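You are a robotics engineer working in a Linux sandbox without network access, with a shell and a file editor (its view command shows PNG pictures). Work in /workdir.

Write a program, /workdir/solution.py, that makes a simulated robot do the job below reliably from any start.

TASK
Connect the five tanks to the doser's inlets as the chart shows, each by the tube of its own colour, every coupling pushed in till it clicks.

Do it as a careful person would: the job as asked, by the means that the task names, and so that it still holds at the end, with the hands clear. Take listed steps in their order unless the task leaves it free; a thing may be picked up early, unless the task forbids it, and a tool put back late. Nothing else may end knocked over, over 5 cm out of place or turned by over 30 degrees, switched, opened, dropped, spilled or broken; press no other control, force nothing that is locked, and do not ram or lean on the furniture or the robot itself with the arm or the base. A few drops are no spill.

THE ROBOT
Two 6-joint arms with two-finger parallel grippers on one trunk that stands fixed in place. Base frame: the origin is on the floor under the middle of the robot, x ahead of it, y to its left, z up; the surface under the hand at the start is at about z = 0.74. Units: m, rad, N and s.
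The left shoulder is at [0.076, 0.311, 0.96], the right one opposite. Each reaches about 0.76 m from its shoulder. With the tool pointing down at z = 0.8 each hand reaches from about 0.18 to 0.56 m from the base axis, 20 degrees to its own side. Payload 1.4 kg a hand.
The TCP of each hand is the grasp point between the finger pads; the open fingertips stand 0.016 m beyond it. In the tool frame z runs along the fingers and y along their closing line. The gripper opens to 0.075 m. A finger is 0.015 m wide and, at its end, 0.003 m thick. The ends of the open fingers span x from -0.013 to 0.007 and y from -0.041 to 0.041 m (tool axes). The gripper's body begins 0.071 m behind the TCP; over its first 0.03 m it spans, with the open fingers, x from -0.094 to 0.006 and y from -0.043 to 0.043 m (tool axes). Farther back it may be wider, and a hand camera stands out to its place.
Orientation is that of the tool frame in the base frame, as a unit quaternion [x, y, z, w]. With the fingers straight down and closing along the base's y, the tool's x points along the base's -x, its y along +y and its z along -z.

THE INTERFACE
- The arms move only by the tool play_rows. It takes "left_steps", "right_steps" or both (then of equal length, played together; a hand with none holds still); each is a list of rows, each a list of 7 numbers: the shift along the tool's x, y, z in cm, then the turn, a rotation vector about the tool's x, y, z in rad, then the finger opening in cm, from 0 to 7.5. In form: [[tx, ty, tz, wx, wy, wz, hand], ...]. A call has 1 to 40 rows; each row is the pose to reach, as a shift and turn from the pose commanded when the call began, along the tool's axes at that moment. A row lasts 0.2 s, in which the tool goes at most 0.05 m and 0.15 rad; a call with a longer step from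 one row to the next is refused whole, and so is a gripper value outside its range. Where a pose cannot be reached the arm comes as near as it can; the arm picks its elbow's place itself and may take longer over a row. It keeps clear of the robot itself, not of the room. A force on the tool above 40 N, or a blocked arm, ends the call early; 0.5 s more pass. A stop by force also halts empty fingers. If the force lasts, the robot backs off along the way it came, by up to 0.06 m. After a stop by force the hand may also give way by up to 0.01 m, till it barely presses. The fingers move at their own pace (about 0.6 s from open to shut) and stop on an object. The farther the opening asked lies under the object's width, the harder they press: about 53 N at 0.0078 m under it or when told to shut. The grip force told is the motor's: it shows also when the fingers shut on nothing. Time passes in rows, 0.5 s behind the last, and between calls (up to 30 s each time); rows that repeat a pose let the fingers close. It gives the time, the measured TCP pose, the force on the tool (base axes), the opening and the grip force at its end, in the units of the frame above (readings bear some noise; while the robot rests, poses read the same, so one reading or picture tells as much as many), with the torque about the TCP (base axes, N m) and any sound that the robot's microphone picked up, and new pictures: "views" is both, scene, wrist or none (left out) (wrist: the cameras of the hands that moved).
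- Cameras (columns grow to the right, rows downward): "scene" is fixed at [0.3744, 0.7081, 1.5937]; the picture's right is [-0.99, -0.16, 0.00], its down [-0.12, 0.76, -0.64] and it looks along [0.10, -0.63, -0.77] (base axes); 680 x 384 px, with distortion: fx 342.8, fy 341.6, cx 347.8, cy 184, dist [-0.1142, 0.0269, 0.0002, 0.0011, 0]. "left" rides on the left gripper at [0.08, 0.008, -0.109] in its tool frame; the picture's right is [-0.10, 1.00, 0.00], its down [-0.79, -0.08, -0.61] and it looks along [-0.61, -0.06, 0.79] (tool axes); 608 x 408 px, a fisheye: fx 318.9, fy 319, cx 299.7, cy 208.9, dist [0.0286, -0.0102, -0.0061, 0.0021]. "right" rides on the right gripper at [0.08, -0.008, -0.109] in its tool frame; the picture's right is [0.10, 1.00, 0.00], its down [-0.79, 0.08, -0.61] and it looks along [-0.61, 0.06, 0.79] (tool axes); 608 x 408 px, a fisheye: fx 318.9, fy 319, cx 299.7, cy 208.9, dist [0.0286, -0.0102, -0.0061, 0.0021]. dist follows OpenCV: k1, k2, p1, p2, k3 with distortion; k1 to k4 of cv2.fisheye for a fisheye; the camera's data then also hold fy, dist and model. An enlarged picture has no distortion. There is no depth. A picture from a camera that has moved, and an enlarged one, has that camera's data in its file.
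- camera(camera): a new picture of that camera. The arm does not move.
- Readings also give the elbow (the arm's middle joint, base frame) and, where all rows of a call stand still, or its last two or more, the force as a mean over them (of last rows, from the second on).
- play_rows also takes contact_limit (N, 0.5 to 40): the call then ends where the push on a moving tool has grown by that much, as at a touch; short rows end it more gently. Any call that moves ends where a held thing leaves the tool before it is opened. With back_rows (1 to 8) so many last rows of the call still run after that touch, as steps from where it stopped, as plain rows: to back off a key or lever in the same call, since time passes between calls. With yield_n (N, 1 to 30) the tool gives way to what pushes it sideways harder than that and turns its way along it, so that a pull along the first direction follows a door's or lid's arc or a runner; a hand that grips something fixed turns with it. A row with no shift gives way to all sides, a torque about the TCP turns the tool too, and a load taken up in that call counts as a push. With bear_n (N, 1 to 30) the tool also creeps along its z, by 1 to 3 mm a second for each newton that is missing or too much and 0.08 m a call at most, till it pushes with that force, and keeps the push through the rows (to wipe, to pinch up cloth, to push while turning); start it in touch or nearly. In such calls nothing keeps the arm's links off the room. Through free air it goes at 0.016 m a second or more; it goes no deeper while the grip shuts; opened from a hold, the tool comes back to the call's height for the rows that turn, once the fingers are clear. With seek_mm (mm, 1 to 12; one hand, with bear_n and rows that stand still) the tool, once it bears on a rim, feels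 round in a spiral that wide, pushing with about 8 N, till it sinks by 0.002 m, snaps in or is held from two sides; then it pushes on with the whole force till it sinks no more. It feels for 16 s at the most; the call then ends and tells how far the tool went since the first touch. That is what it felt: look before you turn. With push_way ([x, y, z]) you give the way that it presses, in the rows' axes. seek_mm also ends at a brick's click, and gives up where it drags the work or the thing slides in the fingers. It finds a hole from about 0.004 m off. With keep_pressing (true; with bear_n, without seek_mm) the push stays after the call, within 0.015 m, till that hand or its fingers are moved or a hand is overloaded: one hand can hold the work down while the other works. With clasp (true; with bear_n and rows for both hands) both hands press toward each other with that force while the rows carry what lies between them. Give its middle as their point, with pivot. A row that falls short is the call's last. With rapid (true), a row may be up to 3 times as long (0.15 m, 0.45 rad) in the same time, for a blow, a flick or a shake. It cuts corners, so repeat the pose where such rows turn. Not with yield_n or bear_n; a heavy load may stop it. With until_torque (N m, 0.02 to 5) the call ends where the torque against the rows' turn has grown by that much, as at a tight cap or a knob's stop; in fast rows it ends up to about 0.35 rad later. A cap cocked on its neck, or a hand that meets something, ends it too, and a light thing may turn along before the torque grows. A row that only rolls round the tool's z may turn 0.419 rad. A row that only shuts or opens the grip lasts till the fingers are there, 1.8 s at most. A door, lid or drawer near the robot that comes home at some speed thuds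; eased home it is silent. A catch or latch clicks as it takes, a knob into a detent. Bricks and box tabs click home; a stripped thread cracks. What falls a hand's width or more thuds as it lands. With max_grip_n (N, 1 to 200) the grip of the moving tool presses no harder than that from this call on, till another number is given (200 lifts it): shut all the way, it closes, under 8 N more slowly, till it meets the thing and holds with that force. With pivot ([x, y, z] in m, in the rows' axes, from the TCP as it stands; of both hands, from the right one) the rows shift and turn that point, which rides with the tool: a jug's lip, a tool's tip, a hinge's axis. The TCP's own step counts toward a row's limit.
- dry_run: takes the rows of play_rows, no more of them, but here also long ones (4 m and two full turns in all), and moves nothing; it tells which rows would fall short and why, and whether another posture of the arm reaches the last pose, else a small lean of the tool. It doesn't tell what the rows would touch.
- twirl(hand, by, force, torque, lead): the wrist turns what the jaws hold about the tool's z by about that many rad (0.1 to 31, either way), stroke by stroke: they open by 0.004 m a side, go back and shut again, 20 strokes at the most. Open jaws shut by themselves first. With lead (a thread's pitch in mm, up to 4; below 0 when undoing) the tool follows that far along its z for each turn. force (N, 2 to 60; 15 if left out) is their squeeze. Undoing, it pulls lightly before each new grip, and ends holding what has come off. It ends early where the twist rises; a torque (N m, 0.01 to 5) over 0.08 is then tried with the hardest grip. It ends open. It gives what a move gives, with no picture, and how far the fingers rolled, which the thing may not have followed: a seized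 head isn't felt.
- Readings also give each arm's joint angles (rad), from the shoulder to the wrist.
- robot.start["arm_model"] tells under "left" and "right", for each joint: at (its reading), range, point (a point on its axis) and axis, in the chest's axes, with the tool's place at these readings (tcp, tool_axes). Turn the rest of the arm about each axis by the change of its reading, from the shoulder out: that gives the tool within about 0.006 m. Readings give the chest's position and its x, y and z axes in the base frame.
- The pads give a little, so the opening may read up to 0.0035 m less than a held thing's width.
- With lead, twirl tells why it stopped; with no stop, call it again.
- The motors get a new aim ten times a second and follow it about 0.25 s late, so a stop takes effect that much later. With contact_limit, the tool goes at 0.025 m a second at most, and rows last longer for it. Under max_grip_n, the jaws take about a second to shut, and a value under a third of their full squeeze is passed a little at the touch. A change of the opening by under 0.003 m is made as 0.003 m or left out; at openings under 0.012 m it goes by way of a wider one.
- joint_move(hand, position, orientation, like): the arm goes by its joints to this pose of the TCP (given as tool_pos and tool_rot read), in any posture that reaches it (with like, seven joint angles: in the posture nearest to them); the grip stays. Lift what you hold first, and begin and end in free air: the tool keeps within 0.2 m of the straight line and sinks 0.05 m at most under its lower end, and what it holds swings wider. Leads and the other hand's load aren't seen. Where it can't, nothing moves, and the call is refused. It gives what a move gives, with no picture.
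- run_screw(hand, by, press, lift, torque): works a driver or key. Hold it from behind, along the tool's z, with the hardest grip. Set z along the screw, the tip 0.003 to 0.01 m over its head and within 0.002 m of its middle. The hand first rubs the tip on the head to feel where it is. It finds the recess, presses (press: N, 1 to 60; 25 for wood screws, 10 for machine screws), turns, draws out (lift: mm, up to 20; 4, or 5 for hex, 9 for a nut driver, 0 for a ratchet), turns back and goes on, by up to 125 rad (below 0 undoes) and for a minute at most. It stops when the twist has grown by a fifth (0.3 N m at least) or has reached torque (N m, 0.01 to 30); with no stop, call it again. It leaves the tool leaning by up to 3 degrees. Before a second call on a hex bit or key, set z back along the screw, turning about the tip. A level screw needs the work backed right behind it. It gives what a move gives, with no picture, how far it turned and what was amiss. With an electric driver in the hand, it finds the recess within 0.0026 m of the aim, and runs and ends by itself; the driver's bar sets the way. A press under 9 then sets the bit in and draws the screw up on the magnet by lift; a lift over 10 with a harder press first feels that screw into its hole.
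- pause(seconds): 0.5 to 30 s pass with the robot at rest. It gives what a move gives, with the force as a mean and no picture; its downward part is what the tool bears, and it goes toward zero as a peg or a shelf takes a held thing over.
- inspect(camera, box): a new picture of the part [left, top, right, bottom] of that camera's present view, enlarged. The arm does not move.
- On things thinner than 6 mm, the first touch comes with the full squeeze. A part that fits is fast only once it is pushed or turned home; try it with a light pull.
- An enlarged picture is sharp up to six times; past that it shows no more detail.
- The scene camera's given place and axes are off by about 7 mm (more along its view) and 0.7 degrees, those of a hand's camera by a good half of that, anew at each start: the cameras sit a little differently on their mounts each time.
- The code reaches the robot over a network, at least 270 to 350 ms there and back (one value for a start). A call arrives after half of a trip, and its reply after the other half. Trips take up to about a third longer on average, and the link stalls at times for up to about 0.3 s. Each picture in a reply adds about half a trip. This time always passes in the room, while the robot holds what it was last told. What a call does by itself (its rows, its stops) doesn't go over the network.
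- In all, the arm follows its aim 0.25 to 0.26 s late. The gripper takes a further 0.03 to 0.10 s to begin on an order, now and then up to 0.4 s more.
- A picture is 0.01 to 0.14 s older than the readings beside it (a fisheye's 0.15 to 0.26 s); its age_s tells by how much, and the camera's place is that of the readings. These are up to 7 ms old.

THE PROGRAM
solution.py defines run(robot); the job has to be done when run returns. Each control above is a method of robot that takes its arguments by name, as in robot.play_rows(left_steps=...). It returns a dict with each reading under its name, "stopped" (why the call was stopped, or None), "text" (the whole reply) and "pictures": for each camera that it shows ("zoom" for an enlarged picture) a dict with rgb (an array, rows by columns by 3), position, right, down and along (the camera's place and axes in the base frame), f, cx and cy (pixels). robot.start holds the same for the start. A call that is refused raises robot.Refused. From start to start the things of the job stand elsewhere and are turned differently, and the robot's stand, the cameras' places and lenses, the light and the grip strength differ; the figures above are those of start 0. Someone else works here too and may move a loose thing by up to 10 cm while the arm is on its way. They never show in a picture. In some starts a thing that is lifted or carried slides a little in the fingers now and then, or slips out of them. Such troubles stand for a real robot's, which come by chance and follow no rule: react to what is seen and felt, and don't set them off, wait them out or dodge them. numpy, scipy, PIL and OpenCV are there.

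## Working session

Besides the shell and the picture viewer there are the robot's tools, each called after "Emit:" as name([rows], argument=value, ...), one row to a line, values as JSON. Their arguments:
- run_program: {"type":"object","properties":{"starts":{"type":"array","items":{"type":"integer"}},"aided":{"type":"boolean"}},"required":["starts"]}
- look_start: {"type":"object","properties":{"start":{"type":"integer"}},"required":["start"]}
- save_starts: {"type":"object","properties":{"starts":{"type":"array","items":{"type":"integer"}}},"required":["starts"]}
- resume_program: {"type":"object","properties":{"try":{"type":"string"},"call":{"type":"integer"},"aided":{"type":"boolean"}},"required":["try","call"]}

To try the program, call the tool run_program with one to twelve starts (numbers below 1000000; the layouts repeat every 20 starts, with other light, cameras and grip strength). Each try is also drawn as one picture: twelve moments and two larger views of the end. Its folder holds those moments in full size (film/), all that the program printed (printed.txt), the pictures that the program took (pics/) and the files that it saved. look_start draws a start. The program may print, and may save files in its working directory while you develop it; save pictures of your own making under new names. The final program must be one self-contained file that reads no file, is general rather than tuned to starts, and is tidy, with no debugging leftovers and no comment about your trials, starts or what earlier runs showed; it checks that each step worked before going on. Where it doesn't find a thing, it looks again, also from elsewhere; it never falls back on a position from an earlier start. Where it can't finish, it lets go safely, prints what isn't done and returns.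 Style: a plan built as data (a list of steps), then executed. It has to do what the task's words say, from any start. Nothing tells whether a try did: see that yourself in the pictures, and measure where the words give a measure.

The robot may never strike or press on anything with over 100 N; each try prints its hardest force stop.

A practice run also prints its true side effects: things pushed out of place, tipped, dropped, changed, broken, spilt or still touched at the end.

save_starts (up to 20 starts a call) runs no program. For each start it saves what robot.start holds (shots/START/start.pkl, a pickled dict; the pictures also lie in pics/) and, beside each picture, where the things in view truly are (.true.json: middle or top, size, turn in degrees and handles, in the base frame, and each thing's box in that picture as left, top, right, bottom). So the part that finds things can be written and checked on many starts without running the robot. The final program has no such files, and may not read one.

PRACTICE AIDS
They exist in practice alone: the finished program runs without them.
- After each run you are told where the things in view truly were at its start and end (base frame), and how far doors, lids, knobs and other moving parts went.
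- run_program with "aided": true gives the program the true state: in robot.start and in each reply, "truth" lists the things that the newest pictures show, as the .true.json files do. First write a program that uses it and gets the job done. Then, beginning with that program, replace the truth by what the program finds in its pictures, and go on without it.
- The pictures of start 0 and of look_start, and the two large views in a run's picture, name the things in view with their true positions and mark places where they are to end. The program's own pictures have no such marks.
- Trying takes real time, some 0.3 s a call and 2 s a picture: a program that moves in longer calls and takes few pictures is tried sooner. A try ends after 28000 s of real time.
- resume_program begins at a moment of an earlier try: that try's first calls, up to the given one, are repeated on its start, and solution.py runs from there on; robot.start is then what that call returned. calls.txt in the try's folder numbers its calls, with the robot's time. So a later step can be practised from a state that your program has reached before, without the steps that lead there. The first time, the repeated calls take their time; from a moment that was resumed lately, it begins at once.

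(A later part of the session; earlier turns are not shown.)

```bash
cd /workdir && wc -l src/*.py dev/*.py && cat src/a_base.py
```

```text
   281 src/a_base.py
   163 src/b_calib.py
   104 src/c_rig.py
    98 src/d_bench.py
    52 src/d_chart.py
   110 src/e_map.py
   141 src/f_sight.py
   111 src/g_grasp.py
   246 src/h_job.py
    20 dev/e1.py
    14 dev/e10.py
    14 dev/e11.py
    14 dev/e12.py
    29 dev/e13.py
    14 dev/e14.py
    18 dev/e15.py
     5 dev/e16.py
    21 dev/e2.py
    28 dev/e3.py
    17 dev/e4.py
    21 dev/e5.py
    12 dev/e6.py
    34 dev/e7.py
    17 dev/e8.py
    37 dev/e9.py
    48 dev/geo.py
    35 dev/lib.py
   104 dev/lib2.py
    10 dev/mont.py
    46 dev/off.py
    51 dev/sil.py
    73 dev/wrap.py
  1988 total
"""Connects five tanks to a doser's inlets as the chart shows.

The arms are soft and their readings are off by degrees, so each one is first
calibrated on the two rows of sockets, and every grasp and every push is then
aimed with the hand's own camera. A tube is always carried by both of its ends,
because a free end springs over the edge of the table.
"""
import itertools
from dataclasses import dataclass, replace

import cv2
import numpy as np
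from scipy.ndimage import distance_transform_edt, gaussian_filter1d, map_coordinates
from scipy.optimize import least_squares, linear_sum_assignment
from scipy.sparse import coo_matrix
from scipy.sparse.csgraph import dijkstra
from scipy.spatial import KDTree
from scipy.spatial.transform import Rotation

# The equipment (m).
TABLE = 0.74
SOCKET_HEIGHT = 0.05
PITCH = {"rack": 0.052, "doser": 0.050}
SLEEVE_RADIUS, SLEEVE_HALF, BEVEL, STEM, CONE = 0.0075, 0.014, 0.0008, 0.014, 0.008
# The stem, the cone and the tube as balls on a sleeve's axis: place and radius.
BEYOND_SLEEVE = [(0.015, 0.0035), (0.018, 0.0035), (0.022, 0.0035), (0.026, 0.0035), (-0.015, 0.005),
                 (-0.018, 0.0048), (-0.022, 0.0042), (-0.026, 0.004), (-0.031, 0.004)]
TUBE_RADIUS, TUBE_LENGTH = 0.0025, 0.585
# Boxes round the rack and the doser: from and to what depth behind the face, half width, top.
BODIES = {"rack": [(0.0, 0.09, 0.14, 0.82), (0.012, 0.09, 0.128, 0.91), (0.035, 0.062, 0.12, 0.925)],
          "doser": [(0.0, 0.16, 0.135, 0.862), (0.02, 0.16, 0.12, 0.877)]}
# The front of the robot's own trunk, as two corners.
TRUNK = np.array([[-0.2, -0.5, 0.0], [0.172, 0.5, 0.875]])
# Colour: hue, its tolerance (degrees) and the least saturation.
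COLOURS = {"red": (3, 16, 0.42), "yellow": (46, 14, 0.42), "green": (135, 38, 0.30),
           "blue": (216, 24, 0.30), "purple": (283, 34, 0.26)}

# The arms, joint by joint from the shoulder out.
JOINTS = [0, 1, 3, 4, 5, 6]
STIFFNESS = np.array([80.0, 80.0, 80.0, 10.0, 10.0, 10.0])
FRICTION = np.array([0.005, 0.015, 0.014, 0.014, 0.010, 0.006])
# Within these limits an arm neither folds onto its own shoulder nor stretches out straight.
ROOM = np.array([[-2.0, 2.0], [-0.7, 2.0], [0.4, 2.72], [-2.0, 2.0], [0.0, 3.1], [-2.1, 2.1]])
ELBOW_UP = np.array([0.0, 0.5, 1.8, 0.7, 1.57, 0.0])
# Spread of an arm's errors: joints, base shift and tilt, camera shift and turn.
ERROR_SPREAD = np.array([0.04] * 6 + [0.008, 0.004, 0.004] + [0.005] * 2 + [0.005] * 3 + [0.007] * 3)
FINGER_END = np.array([0.003, 0.0015, 0.0145])
# The tilt at which the gripper clears the tanks while it plugs, and a sleeve's place in the tool frame then.
PLUG_TILT = np.radians(47)
HELD = np.array([-0.001, 0.0, 0.014])
FINGERTIP = 0.016
HOVER = 0.05
# A stem first touches the face this far under its hole, where the camera sees over the sleeve.
DIP = 0.012
# Where it then tries the hole, to the left and up, and the forces (N) of such a touch.
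SEARCH = 0.001 * np.array([(0, 0)] * 3 + [(0, 2.5), (0, -2.5), (2.5, 0), (-2.5, 0), (0, 5), (0, -5)])
TOUCH = 2, 4, 6, 7, 7, 7
# The pushes that click it home: each one's force, and how deep the stem must be in for it.
THRUSTS = (24, 0.0015), (28, 0.005), (32, 0.005)
# The way a tube is lifted: how far before the face, z, the share of its length between the hands, the ends' yaw.
LIFT = (0.11, 0.80, 0.95, 90), (0.21, 0.81, 0.88, 65), (0.24, 0.97, 0.86, 60)
# Ends are put down no farther right than this y, and no farther left than this from the middle of the bench.
SIDE_LIMITS = -0.50, 0.44
ROW_OF = {"left": "rack", "right": "doser"}

# Where the hands look for the sockets from: x, y between them, z and tilt (degrees).
SEARCH_VIEWS = [(0.32, 0.10, 0.94, 45), (0.33, 0.20, 0.92, 47), (0.33, 0.0, 0.92, 47), (0.35, 0.10, 0.90, 52),
                (0.32, -0.10, 0.94, 45), (0.32, 0.30, 0.94, 45)]
# For each hand: how far before the face, y from the middle of its own row, z, yaw and tilt (degrees).
CALIBRATION_VIEWS = [((0.11, 0.0, 0.87, 0, 50), (0.11, 0.0, 0.87, 0, 50)),
                     ((0.15, 0.20, 0.92, -25, 47), (0.13, 0.22, 0.91, 15, 47)),
                     ((0.14, 0.04, 0.98, 0, 20), (0.14, 0.02, 0.98, 0, 20)),
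                     ((0.13, -0.24, 0.91, -15, 47), (0.15, -0.20, 0.92, 25, 47)),
                     ((0.18, -0.12, 0.95, -5, 32), (0.18, -0.10, 0.95, 10, 32))]

# Where the right hand looks at the chart from: how far before the face, y from the middle of the bench, and z.
CHART_VIEWS = [(0.07, -0.13, 1.02), (0.07, -0.17, 1.04), (0.07, -0.08, 1.0), (0.05, -0.24, 1.06), (0.08, -0.13, 0.96)]

X, Y, Z = np.eye(3)
DEG = np.pi / 180
DOWN = np.diag([-1.0, 1.0, -1.0])


class Trouble(Exception):
    """A step did not work."""


# ---------------------------------------------------------------- geometry

def unit(v):
    return v / (np.linalg.norm(v, axis=-1, keepdims=True) + 1e-12)


def rot(vector):
    return cv2.Rodrigues(np.asarray(vector, float))[0]


def rotvec(matrix):
    return Rotation.from_matrix(matrix).as_rotvec()


def heading(yaw):
    return np.array([np.cos(yaw), np.sin(yaw), 0.0])


def pose_of(point, yaw=0.0, tilt=0.0, lean=0.0):
    """A pose is a place and three angles: the fingers point down, tip forward
    by the tilt and sideways by the lean, and forward is the yaw's heading."""
    return np.array([*point, yaw, tilt, lean], float)


def axes_of(pose):
    return rot(Z * pose[3]) @ rot(X * pose[5]) @ rot(-Y * pose[4]) @ DOWN


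def angles_of(axes):
    yaw, lean, back = Rotation.from_matrix(axes @ DOWN).as_euler("ZXY")
    return yaw, -back, lean


def placing(local, point, yaw, tilt=0.0, lean=0.0):
    """The pose that brings a point of the tool frame to a point of the room."""
    pose = pose_of(point, yaw, tilt, lean)
    pose[:3] -= axes_of(pose) @ local
    return pose


class Arm:
    """Kinematics, calibration and state of one arm."""

    def __init__(self, name, start):
        model, chest = start["arm_model"][name], np.array(start["chest position"])
        self.name = name
        self.side = 1 if name == "left" else -1
        self.axis = unit(np.array(model["axis"])[JOINTS])
        self.point = np.array(model["point"])[JOINTS] + chest
        self.at = np.array(model["at"])[JOINTS]
        self.range = np.array(model["range"])[JOINTS]
        self.tcp = np.array(model["tcp"]) + chest
        self.tool = Rotation.from_matrix(np.array(model["tool_axes"]).T).as_matrix()
        self.error = np.zeros(len(ERROR_SPREAD))
        self.read(start)
        self.command = self.q.copy()
        self.opening = self.width
        self.held = None
        self.balance = np.ones(3, np.float32)
        self.hidden = None
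        picture = start["pictures"][name]
        place, axes = self.chain(self.q)[:2]
        camera = np.array([picture["right"], picture["down"], picture["along"]]).T
        self.mount = axes.T @ (picture["position"] - place), Rotation.from_matrix(axes.T @ camera).as_matrix()
        self.lens = picture

    def read(self, reply):
        self.q = np.array(reply[self.name + "_joint angles"])[JOINTS]
        self.width = reply[self.name + "_width"]
        self.force = np.array(reply[self.name + "_contact_force"])

    @property
    def holds(self):
        return self.held is not None and -0.0038 < self.width - 2 * self.held.radius < 0.001

    def chain(self, q):
        """The tool's place and axes and the joints' axes and points, as the robot reckons them."""
        turn, shift, axes, points = np.eye(3), np.zeros(3), [], []
        for axis, point, angle in zip(self.axis, self.point, q - self.at):
            axes.append(turn @ axis)
            points.append(turn @ point + shift)
            step = rot(axis * angle)
            shift = shift + turn @ (point - step @ point)
            turn = turn @ step
        return turn @ self.tcp + shift, turn @ self.tool, np.array(axes), np.array(points)

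    def frame(self, q):
        """The same as they truly are."""
        place, tool, axes, points = self.chain(q + self.error[:6])
        tilt, foot = rot([*self.error[9:11], 0.0]), self.point[0]
        origin = foot + self.error[6:9]
        return tilt @ (place - foot) + origin, tilt @ tool, axes @ tilt.T, (points - foot) @ tilt.T + origin

    def pose(self, q=None):
        place, tool = self.frame(self.q if q is None else q)[:2]
        return pose_of(place, *angles_of(tool))

    def locate(self, local):
        place, tool = self.frame(self.q)[:2]
        return place + tool @ local

    def jacobian(self, q, point):
        axes, points = self.frame(q)[2:]
        return np.c_[np.cross(axes, point - points), axes].T

    def solve(self, pose, seed=None):
        """The joint readings at a pose, or None if it is out of reach."""
        goal = axes_of(pose)
        if seed is None:
            bearing = np.arctan2(*(pose[:3] - self.point[0])[1::-1])
            seed = ELBOW_UP + self.side * np.array([-bearing, 0, 0, 0, 0, pose[3] - bearing])
        q = np.array(seed)
        for _ in range(30):
            place, tool, axes, points = self.frame(q)
            miss = np.r_[pose[:3] - place, rotvec(goal @ tool.T)]
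            if np.abs(miss).max() < 1e-5:
                return q
            slope = np.c_[np.cross(axes, place - points), axes].T
            q = q + np.clip(np.linalg.solve(slope.T @ slope + 1e-6 * np.eye(6), slope.T @ miss), -0.4, 0.4)
        return None

    def reaches(self, pose, margin=0.04):
        q = self.solve(pose)
        return q is not None and all(np.all((q > limits[:, 0] + margin) & (q < limits[:, 1] - margin))
                                     for limits in (self.range, ROOM))

    def nearest(self, pose):
        """The pose, drawn in toward the shoulder till it is within reach."""
        easy = np.r_[max(pose[0], 0.34), self.side * 0.3, 0.9, pose[3:]]
        return next((step for step in np.linspace(pose, easy, 25) if self.reaches(step)), easy)


class View:
    """A picture of a hand's camera, placed by the arm's calibration."""

    def __init__(self, arm, picture):
        self.arm, self.q, self.width = arm, arm.q.copy(), arm.width
        self.raw = picture["rgb"]
        self.focal = np.array([picture["f"], picture.get("fy", picture["f"])])
        self.centre = np.array([picture["cx"], picture["cy"]])
        self.fisheye = np.array(picture["dist"]) if picture.get("model") == "fisheye" else None
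        self.place()

    def place(self):
        self.tcp, self.tool = self.arm.frame(self.q)[:2]
        self.eye = self.tcp + self.tool @ (self.arm.mount[0] + self.arm.error[11:14])
        self.axes = self.tool @ rot(self.arm.error[14:17]) @ self.arm.mount[1]

    @property
    def rgb(self):
        return self.raw * self.arm.balance

    def bend(self, angle):
        return 1 + np.polyval([*self.fisheye[::-1], 0], angle ** 2)

    def project(self, points):
        local = (points - self.eye) @ self.axes
        if self.fisheye is None:
            return local[..., :2] / local[..., 2:] * self.focal + self.centre
        off = np.hypot(local[..., 0], local[..., 1]) + 1e-12
        angle = np.minimum(np.arctan2(off, local[..., 2]), 1.4)
        return local[..., :2] * (angle * self.bend(angle) / off)[..., None] * self.focal + self.centre

    def rays(self, pixels):
        flat = (np.asarray(pixels, float) - self.centre) / self.focal
        if self.fisheye is None:
            return unit(np.concatenate([flat, np.ones_like(flat[..., :1])], -1)) @ self.axes.T
        angle = off = np.linalg.norm(flat, axis=-1, keepdims=True) + 1e-12
        for _ in range(8):
            angle = off / self.bend(angle)
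        return np.concatenate([flat * np.sin(angle) / off, np.cos(angle)], -1) @ self.axes.T

    def sample(self, points, image=None, outside=0):
        """The picture's values at a grid of points of the room."""
        pixels = self.project(points).astype(np.float32)
        return cv2.remap(self.rgb if image is None else image, pixels[..., 0], pixels[..., 1],
                         cv2.INTER_LINEAR, borderValue=outside)


def grid(origin, down, across, rows, columns):
    return origin + np.multiply.outer(rows, down)[:, None] + np.multiply.outer(columns, across)[None]


def colour_labels(rgb):
    """For each pixel the number of its tube colour, or -1."""
    hue, saturation, value = cv2.split(cv2.cvtColor(rgb.astype(np.float32) / 255, cv2.COLOR_RGB2HSV))
    labels = np.full(hue.shape, -1)
    for number, (middle, tolerance, least) in enumerate(COLOURS.values()):
        labels[(np.abs((hue - middle + 180) % 360 - 180) < tolerance) & (saturation > least) & (value > 0.16)] = number
    return labels


def disc(diameter):
    return cv2.getStructuringElement(cv2.MORPH_ELLIPSE, (diameter, diameter))
```

```bash
cd /workdir && cat src/b_calib.py src/c_rig.py
```

```text
# ------------------------------------------------------------- calibration

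class Row:
    """Five sockets on a level line, counted from the left as the robot faces them."""

    def __init__(self, kind, middle):
        self.kind = kind
        self.values = np.array([*middle, 0.0])
        self.give = 0.002  # how far behind the face a touching stem seems to be

    @property
    def middle(self):
        return self.values[:3]

    @property
    def yaw(self):
        return self.values[3]

    @property
    def inward(self):
        return heading(self.yaw)

    @property
    def leftward(self):
        return heading(self.yaw + np.pi / 2)

    @property
    def sockets(self):
        return self.middle + np.outer(2 - np.arange(5), self.leftward) * PITCH[self.kind]

    def local(self, points):
        """Depth behind the face, distance to the left of the middle, and height."""
        return (points - self.middle * [1, 1, 0]) @ rot(Z * self.yaw)


def dark_spots(view):
    """The middles of small round spots that are darker than all around them."""
    grey = cv2.GaussianBlur(view.rgb.mean(2), (0, 0), 0.6)
    spots = []
    for size in (9, 15, 23):
        depth = 1 - grey / (cv2.morphologyEx(grey, cv2.MORPH_CLOSE, disc(size)) + 1)
        count, labels, stats, _ = cv2.connectedComponentsWithStats((depth > 0.28).astype(np.uint8))
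        for k in range(1, count):
            left, top, wide, high, area = stats[k]
            if not 8 < area < 300:
                continue
            pixels = np.argwhere(labels[top:top + high, left:left + wide] == k) + [top, left]
            spread = np.linalg.eigvalsh(np.cov(pixels.T, bias=True) + np.eye(2) / 12)
            if area > 0.95 * 4 * np.pi * np.sqrt(spread.prod()) and spread[0] > 0.25 * spread[1]:
                spot = np.average(pixels, 0, depth[tuple(pixels.T)] - 0.2)[::-1]
                if all(np.linalg.norm(spot - other) > 3 for other in spots):
                    spots.append(spot)
    return np.array(spots).reshape(-1, 2)


def label_colours(view, sockets):
    """The share of each colour in the label over each socket."""
    shares = []
    for socket in sockets:
        patch = view.sample(grid(socket, Z, Y, np.linspace(0.012, 0.024, 12), np.linspace(-0.016, 0.016, 24)))
        shares.append(np.bincount(colour_labels(patch).ravel() + 1, minlength=6)[1:] / patch[..., 0].size)
    return np.array(shares)


def socket_rows(view, spots):
    """Rows of five evenly spaced holes: their kind, places and pixels."""
    rays, found = view.rays(spots), []
    for first, last in itertools.permutations(range(len(spots)), 2):
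        if rays[first, 1] - rays[last, 1] < 0.2:
            continue
        in_line = np.flatnonzero(np.abs(rays @ unit(np.cross(rays[first], rays[last]))) < 0.004)
        for middle in in_line if len(in_line) >= 5 else ():
            share = np.linalg.lstsq(rays[[first, last]].T, rays[middle], rcond=None)[0]
            if share.min() < 0.1:
                continue
            ends = rays[[first, last]] * share[:, None]
            ends *= 4 * np.mean(list(PITCH.values())) / np.linalg.norm(ends[0] - ends[1])
            places = view.eye + np.linspace(*ends, 5)
            apart = np.linalg.norm(view.project(places)[:, None] - spots, axis=2)
            square = np.abs(ends[0] - ends[1])[[0, 2]].max() < 0.05
            if apart.min(1).max() < 1.0 and square and abs(places[2, 2] - TABLE - SOCKET_HEIGHT) < 0.045:
                kind = "rack" if (label_colours(view, places).max(1) > 0.2).sum() >= 3 else "doser"
                found.append((kind, places, spots[apart.argmin(1)]))
    return found


def learn_hand(arm, views):
    """Sets the camera's white balance and the mask of the open hand; gives the pixels of the finger ends."""
    pixels = views[0].raw[20:140, 150:450].reshape(-1, 3)
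    grey = np.median(pixels[pixels.sum(1) > np.median(pixels.sum(1))], 0)
    arm.balance = (grey.mean() / grey).astype(np.float32)
    brightest = np.max([view.raw.mean(2) / np.percentile(view.raw, 85) for view in views], 0).astype(np.float32)
    view, ends = views[0], []
    arm.hidden = cv2.dilate((brightest < 0.6).astype(np.float32), disc(7))
    for side in (-1, 1):
        guess = view.project(view.tcp + view.tool @ finger_end(side, view.width))
        steps = np.arange(-36, 36, 0.25, dtype=np.float32)
        across, down = np.meshgrid(steps + np.float32(guess[0]), steps + np.float32(guess[1]))
        patch = cv2.remap(brightest, across, down, cv2.INTER_LINEAR)
        dark = patch < (np.percentile(patch, 3) + np.median(patch)) / 2
        _, labels, stats, _ = cv2.connectedComponentsWithStats(dark.astype(np.uint8))
        finger = labels == 1 + stats[1:, 4].argmax()
        end = finger & (down < down[finger].min() + 4)
        ends.append([across[end].mean(), down[end].mean()])
    return np.array(ends)


def finger_end(side, width):
    return (FINGER_END + [0, width / 2, 0]) * [1, side, 1]


def adjust(arms, rows, sightings, fingers):
    """Fits both arms' errors and both rows' places to all sightings; gives the typical miss in pixels."""
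    size = len(ERROR_SPREAD)

    def misses(values):
        for k, arm in enumerate(arms):
            arm.error = values[k * size:(k + 1) * size]
        for row, part in zip(rows.values(), values[2 * size:].reshape(-1, 4)):
            row.values = part
        seen = []
        for view, row, numbers, pixels in sightings:
            view.place()
            seen.append(view.project(row.sockets[numbers]) - pixels)
        for view, pixels in fingers:
            view.place()
            ends = np.array([finger_end(side, view.width) for side in (-1, 1)])
            seen.append(2 * (view.project(view.tcp + ends @ view.tool.T) - pixels))
        seen = np.concatenate(seen).ravel() / 0.6
        expected = [arm.error / ERROR_SPREAD for arm in arms]
        expected += [[(row.middle[2] - TABLE - SOCKET_HEIGHT) / 0.0005, row.yaw / 0.02] for row in rows.values()]
        return np.r_[np.sign(seen) * np.sqrt(2 * (np.hypot(1, seen) - 1)), np.concatenate(expected)]

    first = np.concatenate([arm.error for arm in arms] + [row.values for row in rows.values()])
    fit = least_squares(misses, first, method="lm", x_scale=0.01, ftol=1e-4, max_nfev=1500)
    return 0.6 * np.median(np.abs(misses(fit.x)[:-2 * size - 4]))


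def calibrate(arms, views, found):
    """Calibrates the arms from views with open hands; found lists the whole rows seen in them."""
    rows = {kind: Row(kind, np.median([places[2] for _, k, places, _ in found if k == kind], 0)) for kind in PITCH}
    sightings = [(view, rows[kind], np.arange(5), pixels) for view, kind, places, pixels in found
                 if np.linalg.norm(places[2] - rows[kind].middle) < 0.08]
    fingers = []
    for arm in arms:
        own = [view for view in views if view.arm is arm]
        fingers.append((own[0], learn_hand(arm, own)))
    miss = adjust(arms, rows, sightings, fingers)
    spots = [dark_spots(view) for view in views]
    for within in (6, 3):
        sightings = []
        for (view, seen), row in itertools.product(zip(views, spots), rows.values()):
            view.place()
            apart = np.linalg.norm(view.project(row.sockets)[:, None] - seen, axis=2)
            numbers = np.flatnonzero(apart.min(1, initial=within) < within)
            if len(numbers) >= 2:
                sightings.append((view, row, numbers, seen[apart[numbers].argmin(1)]))
        miss = adjust(arms, rows, sightings, fingers)
    for view in views:
        view.place()
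    return rows, miss


# ------------------------------------------------------------------ motion

class Rig:
    """The robot's controls, in terms of true poses."""

    def __init__(self, robot):
        self.robot = robot
        self.arms = [Arm(name, robot.start) for name in ("left", "right")]

    def other(self, arm):
        return self.arms[arm is self.arms[0]]

    def call(self, control, **arguments):
        try:
            reply = getattr(self.robot, control)(**arguments)
        except self.robot.Refused as refusal:
            raise Trouble(f"a call was refused: {refusal}")
        if "clock" in reply:
            for arm in self.arms:
                arm.read(reply)
        return reply

    def play(self, paths, **options):
        """Runs each arm through its list of joint commands."""
        for arm, path in paths.items():
            place, tool = arm.chain(arm.command)[:2]
            options[arm.name + "_steps"] = [
                np.r_[100 * (goal - place) @ tool, rotvec(tool.T @ axes), 100 * arm.opening].tolist()
                for goal, axes, _, _ in map(arm.chain, path)]
        reply = self.call("play_rows", **options)
        for arm, path in paths.items():
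            arm.command = arm.q.copy() if reply["stopped"] else path[-1]
        if "out of reach" in reply["text"]:
            for arm in paths:
                self.reset(arm)
            raise Trouble("a pose was out of reach")
        return reply

    def reset(self, arm):
        """Makes the measured pose the commanded one."""
        place, tool = arm.chain(arm.q)[:2]
        arm.command = arm.q.copy()
        self.call("joint_move", hand=arm.name, position=place.tolist(), like=np.insert(arm.q, 2, 0).tolist(),
                  orientation=Rotation.from_matrix(tool).as_quat().tolist())

    def run(self, paths, **options):
        """The same for paths of any length that have to be completed."""
        for first in range(0, max(map(len, paths.values())), 40):
            reply = self.play({arm: path[first:first + 40] for arm, path in paths.items()}, **options)
            if reply["stopped"]:
                raise Trouble(reply["stopped"])
        return reply

    def move(self, goals, pace=0.04):
        """Moves the hands together on straight lines, leading each joint by its friction."""
        starts = {arm: arm.pose(arm.command) for arm in goals}
        changes = [goal - starts[arm] for arm, goal in goals.items()]
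        count = 1 + int(max(max(np.linalg.norm(c[:3]) / pace, np.abs(c[3:]).sum() / (3 * pace)) for c in changes))
        paths = {}
        for arm, goal in goals.items():
            q, path = arm.command, [arm.q]
            for pose in np.linspace(starts[arm], goal, count + 1)[1:]:
                q = arm.solve(pose, q)
                if q is None:
                    raise Trouble(f"the {arm.name} hand cannot reach {goal[:3].round(2)}")
                path.append(q)
            lead = 0.7 * FRICTION * np.clip(np.diff(path, axis=0) / 0.003, -1, 1)
            paths[arm] = list(np.clip(path[1:] + lead, *arm.range.T))
        return self.run(paths)

    def settle(self, goals, tolerance=0.001, tries=4):
        """Works the hands to their poses against the joints' friction."""
        for _ in range(tries):
            paths = {}
            for arm, pose in goals.items():
                goal, off = arm.solve(pose, arm.q), pose - arm.pose()
                if goal is not None and max(np.linalg.norm(off[:3]), 0.07 * np.abs(off[3:]).max()) > tolerance:
                    way = np.sign(goal - arm.q)
                    command = goal + way * np.maximum((arm.command - arm.q) * way, 0.7 * FRICTION)
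                    command = np.where(np.abs(goal - arm.q) < 0.0015, arm.command, command)
                    paths[arm] = [np.clip(command, *arm.range.T)] * 2
            if not paths:
                return
            self.run(paths)

    def grip(self, openings):
        for arm, opening in openings.items():
            arm.opening = opening
        return self.run({arm: [arm.command] * 4 for arm in openings})

    def look(self, arms):
        reply = self.run({arm: [arm.command] for arm in arms}, views="wrist")
        return [View(arm, reply["pictures"][arm.name]) for arm in arms]

    def zoom(self, arm, point, size):
        """An enlarged view, that wide at the point."""
        view = View(arm, arm.lens)
        limit = np.array(view.raw.shape[1::-1])
        half = min(size / 2 / np.linalg.norm(point - view.eye) * view.focal[0], limit[1] / 2 - 1)
        middle = np.clip(view.project(point), half, limit - half)
        box = np.r_[middle - half, middle + half].astype(int).tolist()
        return View(arm, self.call("inspect", camera=arm.name, box=box)["pictures"]["zoom"])
```

```bash
cd /workdir && cat src/d_bench.py src/d_chart.py src/e_map.py
```

```text
# --------------------------------------------------------------- the bench

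class Bench:
    """The rack, the doser and the couplings that are plugged into them."""

    def __init__(self, rows):
        self.rows = rows
        self.face, self.middle, _ = np.mean([row.middle for row in rows.values()], 0)
        self.numbers = {}
        self.plugged = set()

    def socket(self, colour, kind):
        return self.rows[kind].sockets[self.numbers[colour, kind]]

    def boxes(self):
        """Each solid thing as its row and its least and greatest depth, side and height."""
        for kind, row in self.rows.items():
            for near, far, half, top in BODIES[kind]:
                yield row, np.array([near, -half, TABLE]), np.array([far, half, top])
        yield Row("trunk", np.zeros(3)), *TRUNK
        for colour, kind in self.plugged:
            row = self.rows[kind]
            socket = row.local(self.socket(colour, kind))
            yield row, socket - [0.055, SLEEVE_RADIUS, SLEEVE_RADIUS], socket + [0, SLEEVE_RADIUS, SLEEVE_RADIUS]

    def encloses(self, colour, point):
        """Whether the loop that this tube makes when connected runs round the point, or close by it."""
        left, right = (self.socket(colour, kind)[1] for kind in PITCH)
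        back = self.face - point[0]
        half = (left - right) / 2 * np.sqrt(max(1 - (max(back - 0.08, 0) / 0.19) ** 2, 0))
        return abs(point[1] - (left + right) / 2) < half + (0.008 if back > 0.06 else 0.03)

    @property
    def connected(self):
        return [colour for colour in COLOURS if all((colour, kind) in self.plugged for kind in PITCH)]

    def clearance(self, arm, pose, opening, margin):
        """How far the hand stays from solid things; below zero also where its joints lack that margin."""
        if not arm.reaches(pose, margin):
            return -1.0
        least, points = 1.0, hand_points(arm, pose, opening)
        for row, low, high in self.boxes():
            out = np.abs(row.local(points) - (low + high) / 2) - (high - low) / 2
            least = min(least, (np.linalg.norm(np.maximum(out, 0), axis=1) + np.minimum(out.max(1), 0)).min())
        return least

    def hides(self, eye, points):
        hidden = np.zeros(points.shape[:-1], bool)
        for row, low, high in itertools.islice(self.boxes(), sum(map(len, BODIES.values()))):
            start, ray = row.local(eye), row.local(points) - row.local(eye) + 1e-9
            cuts = (np.array([low - [0, 0.005, 0], high + 0.005]) - start)[:, None, None] / ray
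            hidden |= cuts.min(0).max(-1) < np.minimum(cuts.max(0).min(-1), 1.001)
        return hidden


def hand_points(arm, pose, opening):
    """Points on the outside of the fingers, the gripper, the camera and the wrist's motor."""
    place, tool, axes, _ = arm.frame(arm.solve(pose))
    sections = np.r_[np.linspace([0.016, -0.013, opening / 2 + 0.003], [-0.071, -0.094, 0.043], 10),
                     np.linspace([-0.085, -0.094, 0.043], [-0.14, -0.094, 0.043], 4)]
    local = [[x, side * half, z] for z, front, half in sections
             for x in np.linspace(front, 0.007, 5) for side in (-1, 0, 1)]
    local += [arm.mount[0] + [0.012, side * 0.015, 0] for side in (-1, 0, 1)]
    wrist = place + tool @ [-0.044, 0, -0.1665]
    outward = axes[4] * np.sign(axes[4] @ (wrist - arm.point[0]))
    motor = wrist + np.outer([0, 0.04, 0.07, 0.10], outward) + 0.03 * tool[:, 2]
    return np.r_[place + np.array(local) @ tool.T, motor]


def survey(rig):
    """Finds the two rows of sockets and calibrates the arms on them."""
    views, found = [], []

    def look_from(poses):
        rig.move({arm: arm.nearest(pose) for arm, pose in zip(rig.arms, poses)})
        for view in rig.look(rig.arms):
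            views.append(view)
            found.extend((view, *row) for row in socket_rows(view, dark_spots(view)))

    for arm in rig.arms:
        rig.reset(arm)
    rig.grip({arm: 0.075 for arm in rig.arms})
    for x, y, z, tilt in SEARCH_VIEWS:
        look_from([pose_of([x, y + arm.side * 0.175, z], 0, tilt * DEG) for arm in rig.arms])
        if {kind for _, kind, _, _ in found} == set(PITCH):
            break
    else:
        raise Trouble("the rack and the doser were not both found")
    middles = [np.median([places[2] for _, k, places, _ in found if k == kind], 0) for kind in PITCH]
    for spots in CALIBRATION_VIEWS:
        look_from([pose_of([middle[0] - back, middle[1] + y, z], yaw * DEG, tilt * DEG)
                   for middle, (back, y, z, yaw, tilt) in zip(middles, spots)])
    rows, miss = calibrate(rig.arms, views, found)
    if miss > 1.0:
        raise Trouble("the arms could not be calibrated")
    return Bench(rows), views


# --------------------------------------------------------------- the chart

def characters(rgb):
    """The black characters in an upright picture: each one's box, and its shape at a standard size."""
    grey = cv2.GaussianBlur(rgb.max(2), (0, 0), 0.8)
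    ink = 1 - grey / (cv2.morphologyEx(grey, cv2.MORPH_CLOSE, disc(25)) + 1)
    count, labels, boxes, _ = cv2.connectedComponentsWithStats((ink > 0.3).astype(np.uint8))
    steps, found = np.linspace(-2.2, 2.2, 20), []
    for k in range(1, count):
        if 14 < boxes[k, 3] < 70:
            own = ink * cv2.dilate((labels == k).astype(np.uint8), disc(3))
            m = cv2.moments(own)
            at = np.meshgrid(*[m[key] / m["m00"] + steps * np.sqrt(m["mu02"] / m["m00"]) for key in ("m01", "m10")])
            shape = map_coordinates(cv2.GaussianBlur(own, (0, 0), 0.04 * boxes[k, 3]), at, order=1).ravel()
            found.append((boxes[k, :4], unit(shape - shape.mean())))
    return found


def inlet_digits(row, views):
    """The shape of the digit over each of the doser's sockets."""
    digits = []
    for socket in row.sockets:
        points = grid(socket + 0.045 * Z, -Z, -row.leftward, np.arange(80) / 2000, np.arange(-35, 35) / 2000)
        clear = [view for view in views if view.sample(points, view.arm.hidden, 1).max() < 0.5]
        clear.sort(key=lambda view: np.linalg.norm(socket - view.eye) / (unit(socket - view.eye) @ row.inward))
        shapes = [min(found, key=lambda one: np.hypot(*(one[0][:2] + one[0][2:] / 2 - 40)))[1]
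                  for view in clear[:3] if (found := characters(view.sample(points)))]
        if not shapes:
            raise Trouble("the numbers of the doser's inlets are not seen")
        digits.append(unit(np.mean(shapes, 0)))
    return np.array(digits)


def chart_lines(view, middle):
    """For each colour the shape of the last character in the line of text that its arrow points at."""
    rgb = view.sample(grid(middle, -Z, -Y, np.arange(-300, 300) / 2000, np.arange(-600, 600) / 2000))
    labels, lines, last = colour_labels(rgb), [], {}
    for box, shape in sorted(characters(rgb), key=lambda one: one[0][0]):
        line = next((line for line in lines if np.abs(box - line[-1][0])[[1, 3]].max() < 0.3 * box[3]
                     and box[0] - line[-1][0][[0, 2]].sum() < box[3]), None)
        if line:
            line.append((box, shape))
        else:
            lines.append([(box, shape)])
    for line in lines:
        left, top, _, high = line[0][0]
        arrow = np.bincount(labels[top:top + high, max(left - 2 * high, 0):left].ravel() + 1, minlength=6)[1:]
        if len(line) > 2 and arrow.max() > 0.1 * high ** 2:
            last[list(COLOURS)[arrow.argmax()]] = line[-1][1]
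    return last


# --------------------------------------------------------------- the tubes

class Tube:
    """A tube as it lies: its line from the left sleeve to the right one, a point for each millimetre."""

    def __init__(self, colour, line, loose):
        self.colour, self.line, self.loose = colour, line, loose

    def spot(self, side, reach):
        """The point that far from one sleeve's middle, and the yaw of the way to that end."""
        line, k = self.line[::side], int(reach * 1000)
        way = line[max(k - 12, 0)] - line[max(k + 12, 40)]
        return line[k].copy(), np.arctan2(way[1], way[0])


class TableMap:
    """The table from above, a cell for each millimetre, with the tubes that lie on it."""

    def __init__(self, bench, views):
        self.bench = bench
        self.corner = np.array([bench.face + 0.08, bench.middle + 0.56, TABLE + 0.005])
        points = grid(self.corner, -X, -Y, np.arange(320) / 1000, np.arange(1160) / 1000)
        self.rgb, best = np.zeros(points.shape, np.float32), np.zeros(points.shape[:2])
        for view in views:
            near = (view.sample(points, view.arm.hidden, 1) < 0.5) / np.linalg.norm(points - view.eye, axis=2)
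            better = (near > best) & ~bench.hides(view.eye, points)
            self.rgb[better], best[better] = view.sample(points)[better], near[better]
        self.labels = colour_labels(self.rgb)
        self.tubes = {colour: tube for colour in COLOURS if (tube := self.trace(colour))}
        loose = [tube for tube in self.tubes.values() if len(tube.loose) == 2]
        self.crossings = [self.crossing(one, other, *places) for one, other in itertools.combinations(loose, 2)
                          for places in meetings(one.line, other.line)]

    def crossing(self, one, other, here, there):
        """The upper tube and the place on it, then the lower tube and the place on that: its colour is broken."""
        shown = []
        for tube, place, partner in ((one, here, other), (other, there, one)):
            points = tube.line[max(place - 40, 0):place + 40]
            points = points[KDTree(partner.line).query(points)[0] < 0.003]
            shown.append(np.mean(self.labels[tuple(self.cells(points).T)] == list(COLOURS).index(tube.colour)))
        self.shown = getattr(self, "shown", []) + [shown]
        return (one, here, other, there) if shown[0] > shown[1] else (other, there, one, here)

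    def cells(self, points):
        cells = np.round((self.corner - points)[..., :2] * 1000).astype(int)
        return np.clip(cells, 0, np.array(self.labels.shape) - 1)

    def sleeves(self, own, count):
        thick, found = cv2.GaussianBlur(own.astype(np.float32), (0, 0), 5), []
        while len(found) < count and thick.max() > 0.55:
            row, column = np.unravel_index(thick.argmax(), thick.shape)
            near = np.argwhere(thick > 0.8 * thick.max())
            found.append(near[np.hypot(*(near - [row, column]).T) < 22].mean(0).round().astype(int))
            cv2.circle(thick, (int(column), int(row)), 35, 0, -1)
        return sorted(found, key=lambda cell: cell[1])

    def trace(self, colour):
        loose = [side for side, kind in ((1, "rack"), (-1, "doser")) if (colour, kind) not in self.bench.plugged]
        own = self.labels == list(COLOURS).index(colour)
        ends = self.sleeves(own, len(loose))
        if not loose or len(ends) < len(loose):
            return None
        if len(loose) == 1:
            fast = self.cells(self.bench.socket(colour, "doser" if loose == [1] else "rack") - 0.08 * X)
            ends = [ends[0], fast][::loose[0]]
        cost = np.where(self.labels >= 0, 5, 15) * (1 - cv2.GaussianBlur(own.astype(np.float32), (0, 0), 1.2)) + 1
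        line = gaussian_filter1d(cheapest_path(cost, *ends).astype(float), 3, axis=0, mode="nearest")
        line[[0, -1]] = ends
        along = np.r_[0, np.linalg.norm(np.diff(line, axis=0), axis=1).cumsum()]
        line = np.transpose([np.interp(np.arange(along[-1]), along, part) for part in line.T])
        if len(line) < 200:
            return None
        return Tube(colour, self.corner - np.c_[line, np.zeros(len(line))] / 1000, loose)

    def foreign(self, colour):
        """Points of all other tubes and their couplings."""
        mask = ((self.labels >= 0) & (self.labels != list(COLOURS).index(colour))).astype(np.uint8)
        mask = cv2.morphologyEx(mask, cv2.MORPH_OPEN, np.ones((2, 2), np.uint8))
        for tube in self.tubes.values():
            for side in tube.loose if tube.colour != colour else ():
                middle, yaw = tube.spot(side, 0)
                ends = self.cells(middle + np.outer([-SLEEVE_HALF - CONE, SLEEVE_HALF + STEM], heading(yaw)))
                cv2.line(mask, *ends[:, ::-1].tolist(), 1, 7)
        cells = np.argwhere(mask)
        return self.corner - np.c_[cells, np.zeros(len(cells))] / 1000


def meetings(one, other):
    """The places, on each of two lines, where they cross."""
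    nearest = KDTree(other).query(one)[1]
    side = np.cross(unit(np.gradient(other, axis=0))[nearest], one - other[nearest])[:, 2]
    clear = np.flatnonzero((np.abs(side) > 0.001) & (nearest > 0) & (nearest < len(other) - 1))
    places = [(first + last) // 2 for first, last in itertools.pairwise(clear) if side[first] * side[last] < 0]
    return [(place, nearest[place]) for place in places if np.linalg.norm(one[place] - other[nearest[place]]) < 0.004]


def cheapest_path(cost, start, end):
    number = np.arange(cost.size).reshape(cost.shape)
    pairs = [(number[:, 1:], number[:, :-1], 1), (number[1:], number[:-1], 1),
             (number[1:, 1:], number[:-1, :-1], 2 ** 0.5), (number[1:, :-1], number[:-1, 1:], 2 ** 0.5)]
    one, other = (np.concatenate([pair[k].ravel() for pair in pairs]) for k in (0, 1))
    length = np.concatenate([np.full(pair[0].size, pair[2]) for pair in pairs])
    graph = coo_matrix((length * (cost.flat[one] + cost.flat[other]), (one, other)), (cost.size, cost.size))
    before = dijkstra(graph.tocsr(), False, number[tuple(end)], True)[1]
    path = [number[tuple(start)]]
    while before[path[-1]] >= 0:
        path.append(before[path[-1]])
    return np.transpose(np.unravel_index(path, cost.shape))
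```

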